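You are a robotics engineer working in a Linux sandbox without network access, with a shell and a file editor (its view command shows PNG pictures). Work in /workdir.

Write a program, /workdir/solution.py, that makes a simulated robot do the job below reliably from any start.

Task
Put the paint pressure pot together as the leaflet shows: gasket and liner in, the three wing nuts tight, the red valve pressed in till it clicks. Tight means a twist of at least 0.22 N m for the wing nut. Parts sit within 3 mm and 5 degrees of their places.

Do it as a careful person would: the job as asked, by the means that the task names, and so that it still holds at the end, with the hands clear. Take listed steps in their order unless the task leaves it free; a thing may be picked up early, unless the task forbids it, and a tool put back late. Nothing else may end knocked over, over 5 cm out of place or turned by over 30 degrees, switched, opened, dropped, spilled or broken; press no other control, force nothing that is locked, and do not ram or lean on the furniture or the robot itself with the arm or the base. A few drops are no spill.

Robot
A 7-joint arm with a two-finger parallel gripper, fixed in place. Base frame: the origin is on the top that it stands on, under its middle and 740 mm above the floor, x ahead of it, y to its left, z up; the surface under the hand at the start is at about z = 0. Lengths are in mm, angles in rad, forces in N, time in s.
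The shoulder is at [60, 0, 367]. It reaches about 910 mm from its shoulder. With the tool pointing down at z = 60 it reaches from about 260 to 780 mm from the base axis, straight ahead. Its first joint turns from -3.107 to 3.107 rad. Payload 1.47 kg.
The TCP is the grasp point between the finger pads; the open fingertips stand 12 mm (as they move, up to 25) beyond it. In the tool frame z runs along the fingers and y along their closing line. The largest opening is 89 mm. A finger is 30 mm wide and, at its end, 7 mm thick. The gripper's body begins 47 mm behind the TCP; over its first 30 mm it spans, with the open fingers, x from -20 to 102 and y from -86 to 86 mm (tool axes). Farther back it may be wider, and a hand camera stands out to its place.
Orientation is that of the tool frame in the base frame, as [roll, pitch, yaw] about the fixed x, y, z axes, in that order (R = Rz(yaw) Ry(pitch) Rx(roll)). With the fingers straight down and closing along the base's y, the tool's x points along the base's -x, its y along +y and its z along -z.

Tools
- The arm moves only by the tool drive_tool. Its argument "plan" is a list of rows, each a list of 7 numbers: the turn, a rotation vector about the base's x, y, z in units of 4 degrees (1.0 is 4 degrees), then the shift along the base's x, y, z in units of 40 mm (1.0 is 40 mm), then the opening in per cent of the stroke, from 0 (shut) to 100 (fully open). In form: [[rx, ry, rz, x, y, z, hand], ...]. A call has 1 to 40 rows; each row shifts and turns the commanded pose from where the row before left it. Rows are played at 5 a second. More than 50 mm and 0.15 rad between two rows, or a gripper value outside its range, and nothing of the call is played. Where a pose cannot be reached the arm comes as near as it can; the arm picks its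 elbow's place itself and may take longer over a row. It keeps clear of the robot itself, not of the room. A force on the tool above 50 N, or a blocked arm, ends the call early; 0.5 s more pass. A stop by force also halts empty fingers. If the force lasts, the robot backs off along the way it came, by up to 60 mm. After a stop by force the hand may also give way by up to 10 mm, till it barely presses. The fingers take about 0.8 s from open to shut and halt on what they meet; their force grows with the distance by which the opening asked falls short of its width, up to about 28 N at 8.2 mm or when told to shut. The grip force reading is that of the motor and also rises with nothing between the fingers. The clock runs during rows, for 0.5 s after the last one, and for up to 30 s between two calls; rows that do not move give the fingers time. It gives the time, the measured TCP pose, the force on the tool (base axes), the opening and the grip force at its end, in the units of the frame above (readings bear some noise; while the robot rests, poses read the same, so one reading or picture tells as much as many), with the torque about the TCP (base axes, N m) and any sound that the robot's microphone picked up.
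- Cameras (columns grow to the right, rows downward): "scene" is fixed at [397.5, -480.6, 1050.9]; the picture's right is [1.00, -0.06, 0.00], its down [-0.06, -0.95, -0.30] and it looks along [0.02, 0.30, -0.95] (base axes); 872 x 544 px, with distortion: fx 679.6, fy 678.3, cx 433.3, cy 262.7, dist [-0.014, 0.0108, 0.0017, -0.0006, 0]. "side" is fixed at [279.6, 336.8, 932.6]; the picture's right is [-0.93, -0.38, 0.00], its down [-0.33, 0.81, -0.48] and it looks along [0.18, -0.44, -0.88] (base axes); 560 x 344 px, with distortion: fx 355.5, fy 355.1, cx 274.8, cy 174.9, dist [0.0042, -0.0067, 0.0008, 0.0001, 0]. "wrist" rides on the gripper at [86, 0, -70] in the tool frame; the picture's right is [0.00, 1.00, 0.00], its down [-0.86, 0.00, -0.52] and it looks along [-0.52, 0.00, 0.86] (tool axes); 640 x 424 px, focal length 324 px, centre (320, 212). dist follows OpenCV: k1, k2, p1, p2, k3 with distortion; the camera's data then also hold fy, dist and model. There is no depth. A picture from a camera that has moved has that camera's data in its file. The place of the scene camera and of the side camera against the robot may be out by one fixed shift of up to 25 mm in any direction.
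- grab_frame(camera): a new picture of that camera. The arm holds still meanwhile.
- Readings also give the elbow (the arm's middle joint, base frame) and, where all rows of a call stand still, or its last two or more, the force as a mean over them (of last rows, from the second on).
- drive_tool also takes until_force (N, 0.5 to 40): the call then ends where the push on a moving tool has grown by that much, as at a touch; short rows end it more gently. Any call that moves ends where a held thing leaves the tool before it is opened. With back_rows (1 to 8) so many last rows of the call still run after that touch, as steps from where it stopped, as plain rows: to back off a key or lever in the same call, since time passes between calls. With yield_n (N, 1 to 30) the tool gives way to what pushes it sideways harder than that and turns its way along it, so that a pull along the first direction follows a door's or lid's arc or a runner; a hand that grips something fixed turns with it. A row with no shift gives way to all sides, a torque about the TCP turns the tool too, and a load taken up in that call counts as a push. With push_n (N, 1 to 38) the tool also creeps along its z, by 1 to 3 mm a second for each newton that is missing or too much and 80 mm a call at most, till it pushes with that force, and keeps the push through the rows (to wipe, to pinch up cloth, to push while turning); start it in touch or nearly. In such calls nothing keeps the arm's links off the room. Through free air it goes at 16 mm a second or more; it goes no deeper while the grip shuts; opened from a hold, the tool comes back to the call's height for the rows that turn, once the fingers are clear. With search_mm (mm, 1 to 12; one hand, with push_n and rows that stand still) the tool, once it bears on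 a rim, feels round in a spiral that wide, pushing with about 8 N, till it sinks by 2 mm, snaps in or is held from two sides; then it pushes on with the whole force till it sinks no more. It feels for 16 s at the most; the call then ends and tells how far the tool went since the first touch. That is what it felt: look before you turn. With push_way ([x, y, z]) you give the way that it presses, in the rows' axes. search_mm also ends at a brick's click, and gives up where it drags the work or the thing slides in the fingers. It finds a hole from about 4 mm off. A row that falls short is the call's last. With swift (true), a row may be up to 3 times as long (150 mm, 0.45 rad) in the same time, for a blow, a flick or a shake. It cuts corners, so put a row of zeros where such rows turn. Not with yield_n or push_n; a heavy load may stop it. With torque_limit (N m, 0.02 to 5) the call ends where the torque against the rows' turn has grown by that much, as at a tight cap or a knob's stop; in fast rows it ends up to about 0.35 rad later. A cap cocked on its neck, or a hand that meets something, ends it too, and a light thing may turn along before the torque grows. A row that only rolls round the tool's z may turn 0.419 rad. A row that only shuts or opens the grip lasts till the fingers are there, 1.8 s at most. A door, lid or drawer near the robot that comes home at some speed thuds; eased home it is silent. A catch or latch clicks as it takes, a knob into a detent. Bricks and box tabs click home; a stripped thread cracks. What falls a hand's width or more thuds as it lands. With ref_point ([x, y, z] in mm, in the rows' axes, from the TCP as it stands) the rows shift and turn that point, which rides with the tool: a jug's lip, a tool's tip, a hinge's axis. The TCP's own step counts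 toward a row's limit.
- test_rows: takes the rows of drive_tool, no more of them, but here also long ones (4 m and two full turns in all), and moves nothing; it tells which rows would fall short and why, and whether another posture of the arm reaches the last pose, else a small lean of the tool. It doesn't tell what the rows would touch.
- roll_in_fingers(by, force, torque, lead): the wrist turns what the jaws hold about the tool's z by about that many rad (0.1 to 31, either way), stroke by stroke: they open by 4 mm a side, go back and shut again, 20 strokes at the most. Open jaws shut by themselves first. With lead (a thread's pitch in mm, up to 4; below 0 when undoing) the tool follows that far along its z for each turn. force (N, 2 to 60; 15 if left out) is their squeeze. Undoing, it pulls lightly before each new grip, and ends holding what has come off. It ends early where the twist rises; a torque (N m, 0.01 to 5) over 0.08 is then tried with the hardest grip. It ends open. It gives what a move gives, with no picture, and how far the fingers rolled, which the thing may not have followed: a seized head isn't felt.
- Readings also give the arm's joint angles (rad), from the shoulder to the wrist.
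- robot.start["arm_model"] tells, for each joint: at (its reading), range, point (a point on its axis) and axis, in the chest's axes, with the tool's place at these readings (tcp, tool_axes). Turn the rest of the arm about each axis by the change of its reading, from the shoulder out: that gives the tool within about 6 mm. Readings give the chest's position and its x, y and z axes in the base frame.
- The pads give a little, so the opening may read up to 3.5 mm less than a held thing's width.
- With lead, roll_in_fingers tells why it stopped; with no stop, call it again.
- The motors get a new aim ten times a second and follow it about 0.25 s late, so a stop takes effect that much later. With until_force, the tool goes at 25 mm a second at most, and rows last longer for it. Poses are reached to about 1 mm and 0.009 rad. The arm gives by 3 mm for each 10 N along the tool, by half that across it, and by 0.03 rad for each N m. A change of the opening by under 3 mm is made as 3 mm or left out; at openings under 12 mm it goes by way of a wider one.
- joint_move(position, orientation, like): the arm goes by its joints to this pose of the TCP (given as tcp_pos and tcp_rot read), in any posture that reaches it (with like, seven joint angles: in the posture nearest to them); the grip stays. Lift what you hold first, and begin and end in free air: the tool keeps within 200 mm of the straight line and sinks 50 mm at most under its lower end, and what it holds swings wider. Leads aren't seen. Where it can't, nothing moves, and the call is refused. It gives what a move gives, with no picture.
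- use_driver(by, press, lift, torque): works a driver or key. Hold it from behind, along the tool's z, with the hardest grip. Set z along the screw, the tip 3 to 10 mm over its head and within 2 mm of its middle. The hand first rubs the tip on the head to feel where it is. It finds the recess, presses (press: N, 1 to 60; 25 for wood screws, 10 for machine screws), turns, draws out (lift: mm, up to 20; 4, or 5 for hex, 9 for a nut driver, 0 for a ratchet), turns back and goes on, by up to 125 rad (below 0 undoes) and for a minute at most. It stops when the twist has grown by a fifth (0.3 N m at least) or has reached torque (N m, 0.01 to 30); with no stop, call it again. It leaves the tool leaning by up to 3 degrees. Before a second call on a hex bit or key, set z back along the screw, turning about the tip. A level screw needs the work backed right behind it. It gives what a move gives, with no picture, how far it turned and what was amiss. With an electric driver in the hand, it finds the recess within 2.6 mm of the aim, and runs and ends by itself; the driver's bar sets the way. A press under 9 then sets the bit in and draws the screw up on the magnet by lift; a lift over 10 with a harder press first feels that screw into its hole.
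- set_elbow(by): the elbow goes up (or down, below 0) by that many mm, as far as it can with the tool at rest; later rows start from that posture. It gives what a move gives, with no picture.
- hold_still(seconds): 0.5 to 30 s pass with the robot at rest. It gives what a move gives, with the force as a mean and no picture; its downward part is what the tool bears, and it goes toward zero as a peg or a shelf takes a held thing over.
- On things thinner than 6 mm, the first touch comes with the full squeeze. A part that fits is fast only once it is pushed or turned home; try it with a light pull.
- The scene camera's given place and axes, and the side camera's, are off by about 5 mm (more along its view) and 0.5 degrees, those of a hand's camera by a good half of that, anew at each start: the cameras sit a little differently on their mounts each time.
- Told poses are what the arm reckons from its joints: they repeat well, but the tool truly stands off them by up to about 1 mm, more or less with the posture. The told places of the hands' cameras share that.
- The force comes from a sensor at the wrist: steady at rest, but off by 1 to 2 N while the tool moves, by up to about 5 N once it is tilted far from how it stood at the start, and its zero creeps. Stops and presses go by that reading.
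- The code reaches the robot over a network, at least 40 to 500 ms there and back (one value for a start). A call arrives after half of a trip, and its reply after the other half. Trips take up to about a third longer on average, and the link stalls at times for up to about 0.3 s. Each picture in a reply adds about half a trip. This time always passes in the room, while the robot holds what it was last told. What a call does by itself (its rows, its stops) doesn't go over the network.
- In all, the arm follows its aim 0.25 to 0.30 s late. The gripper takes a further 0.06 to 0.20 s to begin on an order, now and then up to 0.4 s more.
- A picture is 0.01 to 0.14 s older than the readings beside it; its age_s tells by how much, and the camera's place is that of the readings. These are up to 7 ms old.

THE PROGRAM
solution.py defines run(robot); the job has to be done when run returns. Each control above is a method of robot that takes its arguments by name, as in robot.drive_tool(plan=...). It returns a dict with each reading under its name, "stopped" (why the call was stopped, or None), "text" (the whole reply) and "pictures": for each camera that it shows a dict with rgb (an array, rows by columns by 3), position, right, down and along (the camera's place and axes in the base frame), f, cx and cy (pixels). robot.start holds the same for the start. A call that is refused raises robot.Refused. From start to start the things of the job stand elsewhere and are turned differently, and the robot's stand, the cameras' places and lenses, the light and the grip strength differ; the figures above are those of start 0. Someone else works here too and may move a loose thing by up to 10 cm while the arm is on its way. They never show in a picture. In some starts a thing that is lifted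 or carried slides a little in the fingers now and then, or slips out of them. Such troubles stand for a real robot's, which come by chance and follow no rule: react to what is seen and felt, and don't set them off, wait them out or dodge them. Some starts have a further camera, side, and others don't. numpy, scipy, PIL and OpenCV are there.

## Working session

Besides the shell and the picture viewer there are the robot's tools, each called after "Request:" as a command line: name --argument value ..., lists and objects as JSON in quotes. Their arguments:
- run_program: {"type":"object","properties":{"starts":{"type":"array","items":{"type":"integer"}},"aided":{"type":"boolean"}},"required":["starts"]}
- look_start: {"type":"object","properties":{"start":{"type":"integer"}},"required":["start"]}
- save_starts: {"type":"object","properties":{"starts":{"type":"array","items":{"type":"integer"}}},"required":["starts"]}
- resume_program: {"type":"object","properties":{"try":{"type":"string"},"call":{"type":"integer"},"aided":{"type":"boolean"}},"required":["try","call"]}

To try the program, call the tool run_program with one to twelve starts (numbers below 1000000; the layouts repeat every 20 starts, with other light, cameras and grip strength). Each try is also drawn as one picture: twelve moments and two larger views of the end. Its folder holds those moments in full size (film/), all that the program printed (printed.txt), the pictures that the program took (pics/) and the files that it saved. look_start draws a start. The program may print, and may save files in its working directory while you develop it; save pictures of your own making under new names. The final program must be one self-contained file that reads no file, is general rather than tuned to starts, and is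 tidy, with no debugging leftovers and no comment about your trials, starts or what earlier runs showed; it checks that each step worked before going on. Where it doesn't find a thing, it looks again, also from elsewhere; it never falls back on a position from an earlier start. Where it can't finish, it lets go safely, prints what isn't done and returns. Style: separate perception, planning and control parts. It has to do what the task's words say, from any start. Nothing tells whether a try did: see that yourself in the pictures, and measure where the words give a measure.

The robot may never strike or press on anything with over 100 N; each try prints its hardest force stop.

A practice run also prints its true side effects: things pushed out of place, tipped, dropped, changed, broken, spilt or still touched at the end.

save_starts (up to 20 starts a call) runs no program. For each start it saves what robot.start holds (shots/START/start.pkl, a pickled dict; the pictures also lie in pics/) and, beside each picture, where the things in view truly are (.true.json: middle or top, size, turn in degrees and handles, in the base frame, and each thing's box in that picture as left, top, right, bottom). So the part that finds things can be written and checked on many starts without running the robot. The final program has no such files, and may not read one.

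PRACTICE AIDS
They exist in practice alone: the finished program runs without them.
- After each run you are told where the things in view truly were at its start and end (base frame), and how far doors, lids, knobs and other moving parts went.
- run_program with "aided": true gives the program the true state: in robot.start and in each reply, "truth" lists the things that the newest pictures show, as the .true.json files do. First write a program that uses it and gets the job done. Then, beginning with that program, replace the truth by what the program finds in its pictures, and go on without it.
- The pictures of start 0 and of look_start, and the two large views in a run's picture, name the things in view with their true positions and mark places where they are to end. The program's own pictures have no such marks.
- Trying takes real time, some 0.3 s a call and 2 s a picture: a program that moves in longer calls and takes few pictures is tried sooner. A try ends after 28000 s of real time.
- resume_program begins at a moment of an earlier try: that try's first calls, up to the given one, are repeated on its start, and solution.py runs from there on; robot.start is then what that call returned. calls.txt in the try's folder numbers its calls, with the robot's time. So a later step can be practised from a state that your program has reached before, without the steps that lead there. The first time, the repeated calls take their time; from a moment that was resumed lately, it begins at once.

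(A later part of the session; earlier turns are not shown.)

View /workdir/tmp/a.jpg

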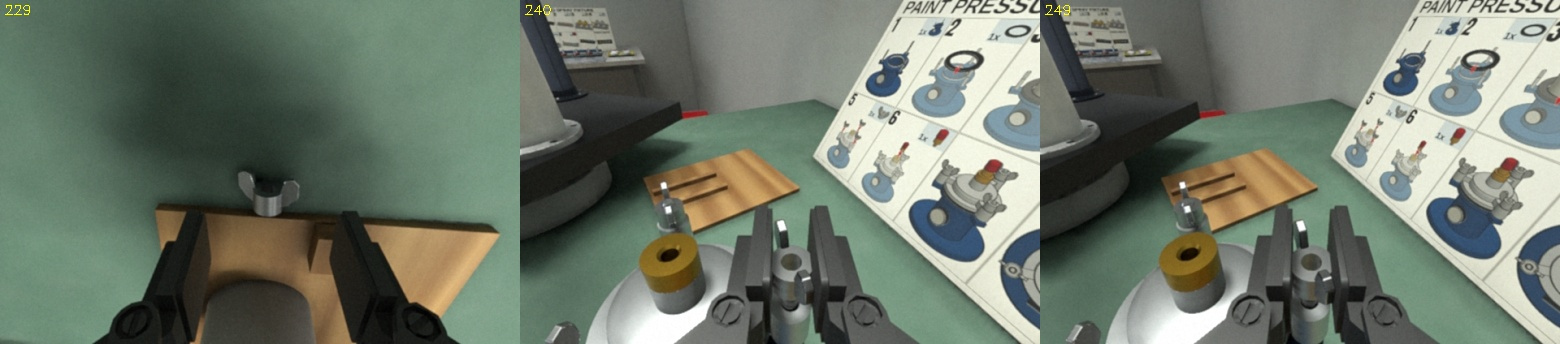

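```bash
cd /workdir && wc src/*.py && cat src/00_head.py src/30_plan.py
```

```text
  117   400  3276 src/00_head.py
  264  1755 14140 src/10_shapes.py
   34   231  1630 src/15_hand.py
  376  2566 21685 src/20_see.py
  162  1098  9164 src/25_bench.py
  428  3251 25371 src/30_plan.py
  118   543  5173 src/40_control.py
  426  1836 18600 src/50_job.py
 1925 11680 99039 total
"""Assembles the paint pressure pot: gasket, liner, lid, three wing nuts, relief valve.

The file has five parts: geometry and part models, perception, planning, control, and the job.
Lengths are in mm, angles in rad, forces in N; a pose is a 4 x 4 matrix in the base frame.
"""
import contextlib
import functools
import itertools
from dataclasses import dataclass

import cv2
import numpy as np
from scipy import ndimage
from scipy.spatial import ConvexHull, cKDTree
from scipy.spatial.transform import Rotation

# ======================================================================================
# Geometry
# ======================================================================================

DEG = np.pi / 180
EX, EY, EZ = np.eye(3)


def unit(v):
    v = np.asarray(v, float)
    return v / np.maximum(np.linalg.norm(v, axis=-1, keepdims=True), 1e-9)


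def norm(v):
    return np.linalg.norm(v, axis=-1)


def wrap(angle, period=2 * np.pi):
    return (angle + period / 2) % period - period / 2


def heading(angle):
    return np.array([np.cos(angle), np.sin(angle), 0.0])


def rot(vector):
    return cv2.Rodrigues(np.asarray(vector, float))[0]


def rotvec(matrix):
    return Rotation.from_matrix(matrix).as_rotvec()


def angle_between(a, b):
    return np.arccos(np.clip(np.sum(unit(a) * unit(b), axis=-1), -1, 1))


def swing(a, b):
    """The smallest rotation that turns direction a into direction b."""
    axis = np.cross(a, b)
    if norm(axis) < 1e-6:
        axis = np.cross(a, EX if abs(a[0]) < 0.9 else EY)
    return rot(unit(axis) * angle_between(a, b))


def pose(position=(0, 0, 0), rotation=(EX, EY, EZ)):
    matrix = np.zeros(np.broadcast_shapes(np.shape(position)[:-1], np.shape(rotation)[:-2]) + (4, 4))
    matrix[..., :3, 3], matrix[..., :3, :3], matrix[..., 3, 3] = position, rotation, 1
    return matrix


def spin(angle):
    return pose(rotation=rot(EZ * angle))


def inverse(frame):
    return pose(-frame[:3, :3].T @ frame[:3, 3], frame[:3, :3].T)


def apply(frame, points):
    """Points given in a frame (or in each of several frames), as they lie in its parent."""
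    origin = frame[:3, 3] if frame.ndim == 2 else frame[:, None, :3, 3]
    return np.asarray(points) @ frame[..., :3, :3].swapaxes(-1, -2) + origin


def shifted(frame, shift):
    return pose(frame[..., :3, 3] + shift, frame[..., :3, :3])


def turned(frame, rotation, pivot):
    """The frame after a rotation about a point, both given in the frame's parent."""
    return pose(pivot - rotation @ pivot, rotation) @ frame


def gap(a, b):
    """Distance and angle between two poses."""
    return norm(a[:3, 3] - b[:3, 3]), norm(rotvec(a[:3, :3] @ b[:3, :3].T))


def tilt(frame):
    return angle_between(frame[..., :3, 2], EZ)


def grid(*axes):
    return np.stack(np.meshgrid(*axes, indexing="ij"), -1).reshape(-1, len(axes))


def fractions(length, step):
    count = max(1, int(round(length / step)))
    return (np.arange(count) + 0.5) / count


def spread(index, count):
    """So many entries, taken evenly from a list of indices."""
    return index[np.arange(count) * len(index) // count] if len(index) else np.zeros(count, int)


def thinned(points, cell):
    return points[np.unique(np.rint(points / cell), axis=0, return_index=True)[1]]




# ======================================================================================
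# Planning
# ======================================================================================

DOWN = np.diag([-1.0, 1.0, -1.0])
STAND_OFF, TRAVEL_HEIGHT, UNSEEN_HEIGHT, STEEPEST = 45.0, 150.0, 280.0, 92 * DEG
PUSH_LENGTH = 60.0
LONGEST_LEG = np.array([1.0, 1.5, 1.5, 1.5, 2, 2, 7])


def either_way(sizes):
    return sorted({sign * size for size in sizes for sign in (1, -1)})


def lean_of(tools):
    return np.pi - tilt(tools)


def leaning(leans, spacing, roll_step):
    """Rotations of the tool that lean it by these degrees to all sides, each with all rolls."""
    return np.array([rot(heading(2 * np.pi * share) * lean * DEG) @ rot(EZ * roll * DEG) @ DOWN
                     for lean in leans for share in fractions(lean, spacing) for roll in range(0, 360, roll_step)])


def backed(tools, distance):
    return tools @ pose(np.multiply.outer(distance, -EZ))


def awkwardness(joints):
    """A cost for postures that have the elbow out, the wrist bent back or the hand rolled far."""
    return 0.05 * joints[:, 2] ** 2 + 0.25 * np.clip(1 - joints[:, 5] / 0.25, 0, 1) + 0.002 * joints[:, 6] ** 4


@dataclass(frozen=True)
class Handle:
    """A feature of a part on which the fingers can close."""
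    width: float
    points: tuple  # points of the part that may come between the pads, the best first
    depths: tuple  # how far the fingertips reach past the places that they press, the best first
    leans: range  # degrees by which the fingers may lean about their closing line
    asides: tuple = (0,)  # how far the point may lie from the middle of the pads, either way
    bearings: tuple = ()  # degrees of the closing line about the axis; any, if none are given
    axis: tuple = (0, 0, 1)
    tips: tuple = (0, 0, 0)  # from the point to either of two tips, if it is those that the pads press
    ring: float = 0.0  # the radius of a ring that is taken by its wall
    squeeze: float = 0.0  # the opening to ask for while holding
    cost: float = 0.0

    def grasps(self, up):
        """Tool poses in the part's frame, and their costs; `up` is the vertical in that frame."""
        bearings = np.array(self.bearings or np.arctan2(up[1], up[0]) / DEG + np.arange(0, 360, 15)) * DEG
        rotations = np.array([rot(np.multiply(self.axis, bearing)) @ rot(EY * lean * DEG) @ DOWN
                              for bearing in bearings for lean in either_way(self.leans)])
        across, _, along = np.abs(self.tips @ rotations).T
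        frames, costs = [], []
        for (i, point), (j, depth), aside, wall in itertools.product(
                enumerate(self.points), enumerate(self.depths), either_way(self.asides), either_way([self.ring])):
            tools = backed(pose(point - rotations @ (aside, wall, 0), rotations), fingertip(self.width) - depth - along)
            on_pads = across + abs(aside) < FINGER_WIDTH / 2 - 2
            frames.append(tools[on_pads])
            costs.append(self.cost + 0.3 * i + 0.4 * j + 0.02 * abs(aside) + 0.06 * np.hypot(across, along)[on_pads])
        return np.vstack(frames), np.concatenate(costs)

    def fits(self, opening):
        """Whether fingers that have halted at this opening may be holding the handle."""
        return max(self.width - 4.5, self.width / 3) < opening < self.width + 4

    @property
    def wide(self):
        return self.width + 18

    @property
    def loose(self):
        return self.width + 9


@dataclass(frozen=True)
class Part:
    """How a part is taken and where it goes; heights are counted from its seat."""
    model: Model
    handles: tuple
    seat: float  # the height of its seat in the pot's frame
    stages: tuple  # the heights at which it is lined up on its way in
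    drop: float  # from this height it may be left to sink home
    keyed: float = 0.0  # the period of the turns at which it fits; any turn, if 0
    rests: tuple = (0,)  # degrees of tilt at which it can be set down on the mat

    def sits(self, thing, seat):
        offset = thing.middle - apply(seat, self.model.middle)
        return (norm(offset[:2]) < 2.2 and abs(offset[2]) < 2.5
                and gap(aligned(seat, thing.pose, self.keyed), thing.pose)[1] * self.model.radius < 3)


GASKET_PART = Part(GASKET, seat=92, stages=(60, 22), drop=13, handles=(
    Handle(17.5, ((0, 0, 2.2),), (7, 4, 2, 1), range(0, 31, 10), (0, 11), ring=39.3),))
LINER_PART = Part(LINER, seat=18, stages=(135, 90), drop=16, rests=(0, 90), handles=(
    Handle(58, ((0, 0, 83), (0, 0, 50), (0, 0, 12)), (10, 5), range(0, 166, 15), squeeze=51),))
LID_PART = Part(LID, seat=97, stages=(120, 48), drop=2, keyed=LID.period, rests=(56.5,), handles=(
    Handle(26, ((0, 0, 41),), (14, 9, 5), range(0, 91, 10), (0, 6)),
    Handle(7, ((0, 0, -25), (0, 0, -40)), (12, 7), range(60, 151, 10), cost=1.5),
    Handle(21, tuple(apply(stud, (0, 0, 11)) for stud in STUDS), (9, 5), range(0, 181, 20), cost=2)))
NUT_HUB = Handle(18, ((0, 0, 7),), (4.5, 2, 0, -2), range(0, 61, 10), (0, 8), (0, 180, -15, 15, 165, 195))
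NUT_TIPS = Handle(36.6, ((0, 0, 15.5),), (7.5, 5.5, 4, 3, 2, 1.2), range(0, 131, 10), (0, 4, 6.5, 9, 11, 13),
                  tuple(either_way(range(68, 113, 11))), tips=(18.2, 0, 0), cost=1)
NUT_PART = Part(NUT, seat=126.5, stages=(24,), drop=3, rests=(0, 25), handles=(
    NUT_HUB,
    Handle(3.5, ((0, 0, 18), (14, 0, 17), (-14, 0, 17)), (4, 2.5), range(0, 61, 10), (0, 8), (0, 180), cost=1.4),
    NUT_TIPS,
    Handle(21.8, ((0, 0, 10.9),), (7.5, 4), range(0, 181, 15), (0, 9), (90, 270), axis=(1, 0, 0), cost=4)))
VALVE_PART = Part(VALVE, seat=137, stages=(25,), drop=3, rests=(88,), handles=(
    Handle(19.6, ((0, 0, 30), (0, 0, 17)), (9, 6, 3), range(0, 151, 10), (0, 8)),))


class Arm:
    """The arm's kinematics, for many postures at once."""

    def __init__(self, start):
        model, chest = start["arm_model"], pose(start["chest position"], np.transpose(start["chest axes"]))
        self.at, self.range = np.array(model["at"]), np.transpose(model["range"]) + [[0.18], [-0.18]]
        self.points, self.axes = apply(chest, model["point"]), unit(model["axis"]) @ chest[:3, :3].T
        self.tool = chest @ pose(model["tcp"], np.transpose(model["tool_axes"]))
        self.shoulder, elbow, wrist = self.points[[1, 3, 5]]
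        self.stretch = 0.975 * (norm(elbow - self.shoulder) + norm(wrist - elbow))

    def forward(self, joints):
        """The tool's poses, and a point on each joint's axis and its direction."""
        frames, points, axes = pose(), [], []
        for point, axis, angles in zip(self.points, self.axes, (joints - self.at).T):
            rotations = Rotation.from_rotvec(np.outer(angles, axis)).as_matrix()
            frames = frames @ pose(point - rotations @ point, rotations)
            points.append(frames[:, :3] @ np.r_[point, 1])
            axes.append(frames[:, :3, :3] @ axis)
        return frames @ self.tool, np.stack(points, 1), np.stack(axes, 1)

    def solve(self, tools, joints=None):
        """Joint angles for tool poses, with the elbow up, and whether each pose is reached."""
        if joints is None:
            x, y, _ = (tools[:, :3, 3] - self.shoulder).T
            joints = np.tile([0, 0.2, 0, 1.8, 0, 1.0, 0], (len(tools), 1))
            joints[:, 0] = np.arctan2(y, x)
            twist = self.forward(joints)[0][:, :3, :3].swapaxes(1, 2) @ tools[:, :3, :3]
            joints[:, 6] = np.arctan2(twist[:, 1, 0] - twist[:, 0, 1], twist[:, 0, 0] + twist[:, 1, 1])
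            joints[:, 4] = np.copysign(0.3, joints[:, 6])
        pull = np.array([0, 0, 8e-4, 0, 1e-4, 0, 0])
        for turn in range(24):
            reached, points, axes = self.forward(joints)
            turns = rotvec(tools[:, :3, :3] @ reached[:, :3, :3].swapaxes(1, 2))
            error = np.c_[(tools - reached)[:, :3, 3] / 300, turns]
            jacobian = np.concatenate([np.cross(axes, reached[:, None, :3, 3] - points) / 300, axes], 2)
            excess = joints - np.clip(joints, *self.range)
            damping = np.eye(7) * (pull + 1e-3 + 0.1 * (excess != 0))[:, None]
            slope = jacobian @ error[..., None] - (turn < 20) * (pull * joints + 0.1 * excess)[..., None]
            step = np.linalg.solve(jacobian @ jacobian.swapaxes(1, 2) + damping, slope)[..., 0]
            joints = joints + step / np.maximum(1, np.abs(step).max(1, keepdims=True) / 0.4)
        bent = norm(points[:, 5] - self.shoulder) < self.stretch
        return joints, (norm(error) < 0.003) & (norm(excess) < 0.05) & bent

    def balls(self, joints, load):
        """Balls that stand for the forearm, the wrist, and a load given in the tool frame."""
        tools, points, _ = self.forward(joints)
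        elbow, wrist, flange = points[:, 3], points[:, 5], tools[:, :3] @ (0, 0, -235, 1)
        centres = np.stack([elbow, (elbow + wrist) / 2, (elbow + 3 * wrist) / 4, wrist, flange], 1)
        return np.concatenate([centres, apply(tools, load[:, :3])], 1), np.r_[75, 75, 70, 70, 55, load[:, 3]]


@dataclass
class Transfer:
    """A way to take a part (the tool's pose in its frame, and the shift that lifts it clear) and where to put it."""
    handle: Handle
    grasp: np.ndarray
    lift: np.ndarray
    goal: np.ndarray
    cost: float


class Planner:
    """Chooses viewpoints, grasps and routes that keep clear of the bench and of the given things."""

    def __init__(self, arm, mat, things, shunned=()):
        self.arm, self.mat, self.things, self.shunned = arm, mat, things, shunned
        self.planes = np.array([[0, 0, 1, -UNSEEN_HEIGHT if mat is None else 1]])
        if mat is not None:
            swept = [arm.shoulder + (610 if a <= 90 else 450) * heading(a * DEG) for a in range(-90, 270, 30)]
            outline = cv2.approxPolyDP(cv2.convexHull(np.vstack([mat, swept])[:, :2].astype(np.int32)), 15, True)
            self.planes = np.vstack([self.planes, -np.insert(ConvexHull(outline[:, 0]).equations, 2, 0, axis=1)])

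    def _rooms(self, centres, radii):
        """The clearance of each ball, from one obstacle after another."""
        for plane in self.planes:
            yield centres @ plane[:3] + plane[3] - radii
        for thing in self.things:
            near = norm(centres - thing.middle) < thing.model.radius + radii + 32
            if near.any():
                room = np.full(near.shape, np.inf)
                room[near] = thing.distance(centres[near])
                yield room - radii

    def _room(self, centres, radii):
        return functools.reduce(np.minimum, self._rooms(centres, radii))

    def _ascent(self, tool, joints, lift):
        """Postures that raise a tool by so much, drawing it in or out where it would else leave the arm's reach."""
        inward, postures = unit((self.arm.shoulder - tool[:3, 3]) * [1, 1, 0]), [joints]
        ways = EZ + np.outer((0, 0.2, -0.3, 0.5, 1), inward)
        for height in np.linspace(0, lift, int(np.ceil((lift - 15) / 130)) + 1)[1:]:
            raised, reached = self.arm.solve(shifted(tool, height * ways), np.tile(postures[-1], (len(ways), 1)))
            postures += list(raised[reached][:1])
        return postures

    def _crossing(self, first, last, depth=3):
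        """Postures to pass between two others, where the tool would else swing far up, down or out."""
        joints = np.array([first, last, (first + last) / 2])
        tools = self.arm.forward(joints)[0]
        places = tools[:, :3, 3] - self.arm.shoulder
        out, up = (0.5, 0.5, -1) @ np.c_[norm(places[:, :2]), places[:, 2]]
        if depth and np.hypot(out, up) > 50:
            tool = shifted(tools[2:], out * unit(places[2] * [1, 1, 0]) + up * EZ)
            (middle,), (reached,) = self.arm.solve(tool, joints[2:])
            if reached:
                return [*self._crossing(first, middle, depth - 1), middle, *self._crossing(middle, last, depth - 1)]
        return []

    def route(self, joints, target, load, least_rise):
        """Legs that lead to the target, high enough to keep the load clear: tool poses, and the last one's joints."""
        ends = np.array([self.arm.forward(joints[None])[0][0], target])
        last, reached = self.arm.solve(ends[1:])
        lowest = (apply(ends, load[:, :3])[..., 2] - load[:, 3]).min(1)
        base = max(lowest.min(), TRAVEL_HEIGHT if norm((ends[0] - ends[1])[:2, 3]) > 90 else 0) + least_rise
        options = [(0, [])]
        for rise in (0, 40, 90, 150, 220, 300) if reached[0] else ():
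            up, down = map(self._ascent, ends, (joints, last[0]), np.maximum(0, base + rise - lowest))
            legs = self._divided([*up, *self._crossing(up[-1], down[-1]), *down[::-1]], LONGEST_LEG)
            legs = self._divided(np.vstack([joints, *legs]), 0.03)
            tools = [self.arm.forward(leg)[0] for leg in legs]
            tools[-1][-1] = target
            options.append((self._leeway(np.vstack([joints, *legs]), load), [*zip(tools, (leg[-1] for leg in legs))]))
            if options[-1][0] > 0.1:
                break
        return max(options, key=lambda option: option[0])[1]

    @staticmethod
    def _divided(corners, step):
        return [np.linspace(a, b, int(np.max(np.abs(b - a) / step)) + 2)[1:] for a, b in zip(corners, corners[1:])]

    def _leeway(self, path, load):
        """How much room a path gains, for each mm from its ends, where it passes closest to something."""
        places = self.arm.forward(path)[0][:, :3, 3]
        gone = norm(places - places[[0, -1], None]) + 0.1
        rooms = (np.minimum(room.min(1), 20) for room in self._rooms(*self.arm.balls(path, load)))
        return min(((room - np.minimum(room[[0, -1], None] - 1, 5)) / gone).max(0)[room < 20].min(initial=1)
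                   for room in rooms)

    def _free(self, tools, load):
        """Joint angles for tool poses, and whether each is reached with room to spare."""
        joints, free = self.arm.solve(tools)
        rough = np.vstack([load[::3], load[load[:, 3] > 10]])
        free[free] = self._room(*self.arm.balls(joints[free], rough)).min(1, initial=np.inf) > 20
        return joints, free

    def overview(self, radius, height, bearings):
        """Tool poses from which the camera looks down on the bench, along an arc round the robot."""
        for bearing in np.array(bearings) * DEG:
            rotation = rot(EZ * (bearing + np.pi / 2)) @ rot(EY * 25 * DEG) @ DOWN
            eyes = self.arm.shoulder * [1, 1, 0] + np.outer(radius - np.r_[0, 80, 160], heading(bearing)) + height * EZ
            tools = pose(eyes - rotation @ CAMERA[:3, 3], rotation)
            yield from tools[self._free(tools, hand_balls(STROKE))[1]][:1]

    @staticmethod
    def _aim(load):
        """A line of sight, in the tool frame, that passes the fingers and their load widely."""
        aims = unit([(0, -0.1, 1), (-0.6, -0.3, 1), (0.6, -0.3, 1)]) @ CAMERA[:3, :3].T
        widths = angle_between(aims[:, None], load[:, :3] - CAMERA[:3, 3]).min(1)
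        return aims[np.minimum(widths, 15 * DEG).argmax()]

    def viewpoints(self, thing, eyes, joints, load):
        """Tool poses that give the camera a close, clear sight of a thing, each well apart from the eyes before it."""
        rotations = np.tile(leaning((0, 15, 30, 45), 3, 24), (2, 1, 1))
        sights, distance = rotations @ self._aim(load), 160 + 0.9 * thing.model.radius
        farther = np.repeat([0, 90], len(sights) // 2)
        tools = pose(thing.middle - (distance + farther)[:, None] * sights - rotations @ CAMERA[:3, 3], rotations)
        postures, free = self._free(tools, load)
        rays = thing.middle - sights[:, None] * np.arange(thing.model.radius + 10, distance, 10)[:, None]
        costs = np.where(free, 2 * lean_of(tools) ** 2 + 2 * (sights[:, 2] + 0.8) ** 2 + farther / 120
                         + 3 * awkwardness(postures) + 2 * (self._room(rays, 10).min(1) < 0), np.inf)
        used = [thing.middle - eye for eye in eyes]
        while costs.min() < np.inf:
            likeness = sum(np.clip(1 - angle_between(sights, sight) / (50 * DEG), 0, 1) for sight in used)
            best = np.argmin(costs + 3 * likeness + 0.05 * norm(postures - joints))
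            yield tools[best]
            used, joints, costs[best] = [*used, sights[best]], postures[best], np.inf

    def _rate(self, tools, openings, shift, part=None):
        """A cost for working at each tool pose and leaving it by the shift; inf where that is not possible."""
        costs = np.zeros(len(tools))
        for tool in self.shunned:
            costs += 0.6 * np.all(norm((tools - tool)[:, :3].swapaxes(1, 2)) < (0.4, 0.4, 0.1, 15), 1)
        for opening, back in (*((opening, 0) for opening in openings), (max(openings), 20), (max(openings), STAND_OFF)):
            live, balls = np.flatnonzero(costs < np.inf), hand_balls(opening)
            centres = apply(backed(tools[live], back), balls[:, :3])
            room = self._room(centres, balls[:, 3])
            costs[live] += np.where(room.min(1) > 0, 0.002 * np.exp(-np.abs(room) / 4).sum(1), np.inf)
            if part and len(live):
                room = part.distance(centres.reshape(-1, 3)).reshape(room.shape) - balls[:, 3]
                costs[live[room.min(1) < (0 if opening == max(openings) else -2.4)]] = np.inf
        for share in (0.15, 0.4, 1):
            live, balls = np.flatnonzero(costs < np.inf), hand_balls(min(openings))
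            room = self._room(apply(shifted(tools[live], share * shift), balls[:, :3]), balls[:, 3])
            costs[live[room.min(1) < 0]] = np.inf
        live, joints = np.flatnonzero(costs < np.inf), None
        for poses in (tools, backed(tools, STAND_OFF), shifted(tools, shift)) if len(live) else ():
            joints, reached = self.arm.solve(poses[live], joints)
            clear = self._room(*self.arm.balls(joints, np.zeros((0, 4)))).min(1) > 5
            costs[live] += np.where(reached & clear, awkwardness(joints), np.inf)
        return costs

    def _lift(self, thing):
        """The shift that takes a part clear of everything: straight up, unless something hangs over it."""
        ways = [EZ, *(unit(EZ + slope * heading(angle * DEG)) for slope in (0.6, 2) for angle in range(0, 360, 30))]
        lengths, options = np.arange(0, 170, 6), []
        for way in ways:
            room = self._room(thing.hull + lengths[:, None, None] * way, 0).min(1)
            free = max(7, np.argmax(room > 30))
            options.append((min(0, room[:free].min() - min(room[0], 0) + 1.5), lengths[free] * way))
            if not options[-1][0]:
                break
        return max(options, key=lambda option: option[0])[1]

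    def _transfers(self, handle, thing, lift, goals, drop, entry):
        """Ways to take a thing by a handle to one of the goal poses, roughly the best first."""
        grasps, costs = handle.grasps(thing.pose[2, :3])
        take_leans = lean_of(thing.pose @ grasps)
        ups, kinds = np.unique(goals[:, 2].round(4), axis=0, return_inverse=True)
        ups, kinds = np.einsum("ni,gij->ngj", ups, backed(grasps, -fingertip(handle.width))), kinds.ravel()
        above_mat = ups[..., 3] + drop > np.abs(ups[..., :2]) @ (FINGER_WIDTH / 2 - 0.5, handle.loose / 2)
        put_leans = np.where(above_mat, np.arccos(np.clip(-ups[..., 2], -1, 1)), np.pi)
        costs = costs + take_leans ** 2 + put_leans.min(0) ** 2
        order = np.argsort(costs)
        order, trials = order[np.maximum(take_leans, put_leans.min(0))[order] < STEEPEST], 150
        for batch in np.split(order, range(200, len(order), 200)):
            rated = costs[batch] + self._rate(thing.pose @ grasps[batch], (handle.wide, handle.width), lift, thing)
            for cost, i in sorted(zip(rated[rated < np.inf], batch[rated < np.inf]))[:min(trials, 40)]:
                ends, trials = np.argsort(put_leans[kinds, i], kind="stable")[:48], trials - 1
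                totals = cost + put_leans[kinds[ends], i] ** 2 - put_leans[:, i].min() ** 2 + self._rate(
                    shifted(goals[ends], EZ * drop) @ grasps[i], (handle.loose, handle.width), EZ * entry)
                if totals.min() < np.inf:
                    yield Transfer(handle, grasps[i], lift, goals[ends[totals.argmin()]], totals.min())

    def transfer(self, part, thing, goals, drop, entry):
        """The best way to take a thing to one of the goal poses, from `entry` above it to within `drop`; or None."""
        lift, found = self._lift(thing), []
        for handle in part.handles:
            if all(transfer.cost > handle.cost for transfer in found):
                found += itertools.islice(self._transfers(handle, thing, lift, goals, drop, entry), 5)
        return min(found, key=lambda transfer: transfer.cost, default=None)

    def to_seat(self, part, thing, seat):
        turns = np.arange(0, 2 * np.pi - 0.1, part.keyed or 15 * DEG)
        return self.transfer(part, thing, np.array([seat @ spin(turn) for turn in turns]), part.drop, part.stages[0])

    def _spots(self):
        """Three places on bare mat that are well clear of everything and in easy reach."""
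        bare = cKDTree(self.mat).query_ball_point(self.mat, 85, return_length=True) * MAT_CELL ** 2 / (np.pi * 85 ** 2)
        room = np.min([thing.distance(self.mat + 60 * EZ) for thing in self.things], 0)
        merit = 600 * bare + np.minimum(room, 170) - 0.4 * np.abs(norm((self.mat - self.arm.shoulder)[:, :2]) - 470)
        merit -= 0.1 * min(norm(self.mat - thing.middle) for thing in self.things if thing.model is POT)
        spots = []
        for _ in range(3):
            spots.append(self.mat[merit.argmax()])
            merit = merit - 100 * (norm(self.mat - spots[-1]) < 70)
        return spots

    def _rests(self, part, thing):
        """Sets of poses at which a part can be left on the mat: the most upright first, at last tilted as it is."""
        spots, rolls = self._spots(), np.arange(0, 2 * np.pi - 0.1, part.model.period or 15 * DEG)
        ways = [[rot(EX * lean * DEG) @ rot(EZ * roll) for roll in (rolls if lean else [0])] for lean in part.rests]
        for rotations in (*ways, [thing.pose[:3, :3]]):
            lying = [part.model.resting(rotation) for rotation in rotations]
            yield np.vstack([pose(spot) @ spin(turn * DEG) @ lying for spot in spots for turn in range(0, 360, 30)])

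    def to_mat(self, part, thing):
        """A way to move a part to where it can be taken afresh; or None."""
        transfers = (self.transfer(part, thing, goals, 1, STAND_OFF) for goals in self._rests(part, thing))
        return next(filter(None, transfers), None)

    def rest_for(self, part, thing, handle, held):
        """A pose on the mat at which a part that is held like this can be let go."""
        for goals in self._rests(part, thing):
            goals = goals[np.argsort(lean_of(goals @ inverse(held)), kind="stable")[:150]]
            tools = shifted(goals, 5 * EZ) @ inverse(held)
            costs = lean_of(tools) ** 2 + self._rate(tools, (handle.loose, handle.width), EZ * STAND_OFF)
            if costs.min() < np.inf:
                return goals[costs.argmin()]
        return pose(self._spots()[0]) @ part.model.resting(DOWN @ held[:3, :3])

    def push(self, thing):
        """A tool pose with the shut fingers beside a part, and the shift that slides it into the open; or None."""
        rotations, low, options = leaning((0, 20, 40, 60), 7, 30), thing.hull[:, 2].min(), []
        core = thing.hull[thing.hull[:, 2] > low + 3]
        for way in map(heading, np.arange(0, 360, 20) * DEG):
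            rooms = self._room(core + np.arange(0, PUSH_LENGTH, 5)[:, None, None] * way, 0).min(1)
            if rooms.min() > min(rooms[0], 0) - 1.5:
                behind = 3 - ((core - thing.middle) @ way).min() + np.abs(way @ rotations) @ (FINGER_WIDTH / 2, 9, 12)
                heights = low + 3 + np.abs(rotations[:, 2]) @ (FINGER_WIDTH / 2, 7.5, 0)
                tips = thing.middle * [1, 1, 0] - np.outer(behind, way) + np.outer(heights, EZ)
                tools = backed(pose(tips, rotations), fingertip(0))[heights < low + 11]
                room = min(other.distance(thing.middle[None] + PUSH_LENGTH * way + 20 * EZ)[0] for other in self.things)
                costs = (self._rate(tools, (0,), PUSH_LENGTH * way, thing) + lean_of(tools) ** 2
                         + np.abs(tools[:, :3, 0] @ way) - min(room, 70) / 20)
                options.append((costs.min(), tools[costs.argmin()], PUSH_LENGTH * way))
        cost, *push = min(options, key=lambda option: option[0], default=[np.inf])
        return push if cost < np.inf else None

    def _handiest(self, tools, roll):
        joints, reached = self.arm.solve(tools)
        return tools[np.argmin(np.abs(joints[:, 6] - roll) + 9 * ~reached)]

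    def over_nut(self, nut):
        """The upright tool pose that has the pads at a nut's hub."""
        upright = aligned(pose(nut.middle - NUT.middle), nut.pose, 0)
        grasp = pose(EZ * (fingertip(18) + 3.5), DOWN)
        return self._handiest(np.array([upright @ spin(turn) @ grasp for turn in (0, np.pi)]), -0.5)

    def on_valve(self, valve):
        """The upright tool pose that has the shut fingertips on the valve's cap."""
        top = apply(valve.pose, EZ * VALVE.high[2]) + EZ * fingertip(0)
        return self._handiest(pose(top, leaning([0], 1, 15)), 0)
```

```bash
cd /workdir && cat src/40_control.py && cat src/15_hand.py
```

```text
# ======================================================================================
# Control
# ======================================================================================

ROW_SHIFT, ROW_TURN, ROW_ROLL, MOST_ROWS = 40.0, 4 * DEG, 0.4, 40
TOUCH, TUG, STILL = 3.5, 7.0, np.zeros(3)


class Setback(Exception):
    """A step went wrong in a way that another attempt may mend."""


class Driver:
    """Moves the arm and the fingers, and reads the sensors; `aim` and `opening` are what was last asked for."""

    def __init__(self, robot):
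        self.robot, self.reading, self.camera = robot, robot.start, Camera()
        self.aim, self.opening, self.sounds = self.tool, STROKE, []

    @property
    def tool(self):
        return pose(self.reading["tcp_pos"], Rotation.from_euler("xyz", self.reading["tcp_rot"]).as_matrix())

    @property
    def joints(self):
        return np.array(self.reading["joint angles"])

    @property
    def width(self):
        return self.reading["gripper_width"]

    @property
    def twist(self):
        return self.reading["moment"][2]

    def _call(self, control, aim, **arguments):
        """Runs one of the robot's controls, which is to end at that aim; True if it was not stopped on the way."""
        try:
            self.reading = getattr(self.robot, control)(**arguments)
        except self.robot.Refused as refusal:
            raise Setback(f"the robot refused a move ({refusal})") from refusal
        if self.reading.get("heard"):
            self.sounds.append(str(self.reading["heard"]))
        self.aim = aim if not self.reading["stopped"] and self.is_at(aim, 4) else self.tool
        return not self.reading["stopped"]

    def is_at(self, target, tolerance):
        distance, angle = gap(self.tool, target)
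        return distance < tolerance and angle < 4 * DEG

    def _rows(self, opening, turn=STILL, shift=STILL, count=1):
        return [np.r_[turn / count / ROW_TURN, shift / count / ROW_SHIFT, 100 * opening / STROKE].tolist()] * count

    def _straight(self, start, end, step):
        turn, shift = rotvec(end[:3, :3] @ start[:3, :3].T), (end - start)[:3, 3]
        return self._rows(self.opening, turn, shift, int(max(norm(shift) / step, norm(turn) / 0.12)) + 1)

    def _rolling(self, opening, angle, rate):
        """Rows that turn the hand about its own axis; above 0 is clockwise for a tool that points down."""
        return self._rows(opening, self.aim[:3, 2] * angle, count=int(abs(angle) / rate) + 1)

    def _drive(self, rows, **options):
        for first in range(0, len(rows), MOST_ROWS):
            aim, plan = self.aim, rows[first:first + MOST_ROWS]
            for row in np.array(plan):
                aim = pose(aim[:3, 3] + ROW_SHIFT * row[3:6], rot(ROW_TURN * row[:3]) @ aim[:3, :3])
            if not self._call("drive_tool", aim, plan=plan, **options):
                return False
        return True

    def look(self):
        picture = self.robot.grab_frame(camera="wrist")["pictures"]["wrist"]
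        return View(picture, self.camera, self.tool, self.width)

    def grip(self, opening):
        if opening != self.opening:
            self.opening = opening
            self._drive(self._rows(opening))

    def swing_along(self, path, joints):
        """Goes to the last of some poses by the joints or, if the robot declines that, through each of them."""
        try:
            return self._call("joint_move", path[-1], position=path[-1, :3, 3].tolist(), like=joints.tolist(),
                              orientation=Rotation.from_matrix(path[-1, :3, :3]).as_euler("xyz").tolist())
        except Setback:
            return self.follow(path)

    def move(self, target, step=20.0, **options):
        """Goes straight to a pose; False if a force stopped the tool or a load left it."""
        return self._drive(self._straight(self.aim, target, step), **options)

    def approach(self, target):
        """Goes to a pose by feel; False if the hand meets something on the way."""
        for _ in range(2):
            self.move(target, until_force=TOUCH)
            if self.is_at(target, 2.5):
                return True
        return False

    def follow(self, path):
        return self._drive([row for a, b in zip([self.aim, *path], path) for row in self._straight(a, b, 30)])

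    def stir(self, centre, radius):
        """Takes the tool round a small level circle and back to its centre."""
        self.follow([*(shifted(centre, radius * heading(angle * DEG)) for angle in range(0, 400, 36)), centre])

    def roll(self, angle, rate=ROW_ROLL, **options):
        return self._drive(self._rolling(self.opening, angle, rate), **options)

    def ratchet(self, forth, back, sink, torque):
        """Shuts, rolls forth, opens, sinks and rolls back; False, with the grip shut, if that torque stopped it."""
        rows = self._rows(0) + self._rolling(0, forth, ROW_ROLL) + self._rows(0) + self._rows(self.opening)
        rows += self._rows(self.opening, shift=-EZ * sink) + self._rolling(self.opening, -back, ROW_ROLL)
        free = self._drive(rows, torque_limit=torque)
        self.opening *= free
        return free


# ---- the robot's hand, in the tool frame ----

STROKE, FINGER_WIDTH = 89.0, 31.0
CAMERA = pose((86, 0, -70), np.array([[0, 1, 0], [-0.8558, 0, -0.5173], [-0.5173, 0, 0.8558]]).T)


def fingertip(opening):
    """How far the fingertips stand beyond the TCP; the fingers ride on swinging links."""
    return np.sqrt(55 ** 2 - (opening / 2 - 9) ** 2) - 29.8


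def finger_boxes(opening):
    """Both fingers as boxes, each given by its ranges in x, y and z."""
    tip, pad, half = fingertip(opening), opening / 2, FINGER_WIDTH / 2
    sections = ((7.5, 0, 17), (11.5, 17, 39), (20, 39, 50), (42, 50, 75))
    return [((-half, half), sorted((side * pad, side * (pad + thickness))), (tip - rear, tip - front))
            for side in (-1, 1) for thickness, front, rear in sections]


@functools.lru_cache(maxsize=None)
def hand_balls(opening):
    """Balls (rows of x, y, z and radius) for the fingers, the gripper's body, the box on its back and the camera."""
    def filled(box, step, radius):
        return grid(*(np.linspace(low, high, int(np.ceil((high - low) / step)) + 1) for low, high in box), [radius])

    fingers = [filled(box, step, radius) - (0, 0, 1.5, 0) for box, (step, radius)
               in zip(finger_boxes(opening), itertools.cycle(((4.5, 1.5), (8, 2), (16, 3), (21, 5))))]
    return np.vstack([*fingers,
                      filled(((-10, 10), (-30, 30), (-70, -70)), 30, 24),
                      filled(((0, 0), (-22, 22), (-160, -105)), 60, 46),
                      filled(((-46, -46), (-14, 14), (-140, -112)), 30, 20),
                      filled(((50, 90), (-14, 14), (-84, -84)), 40, 32)])
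```

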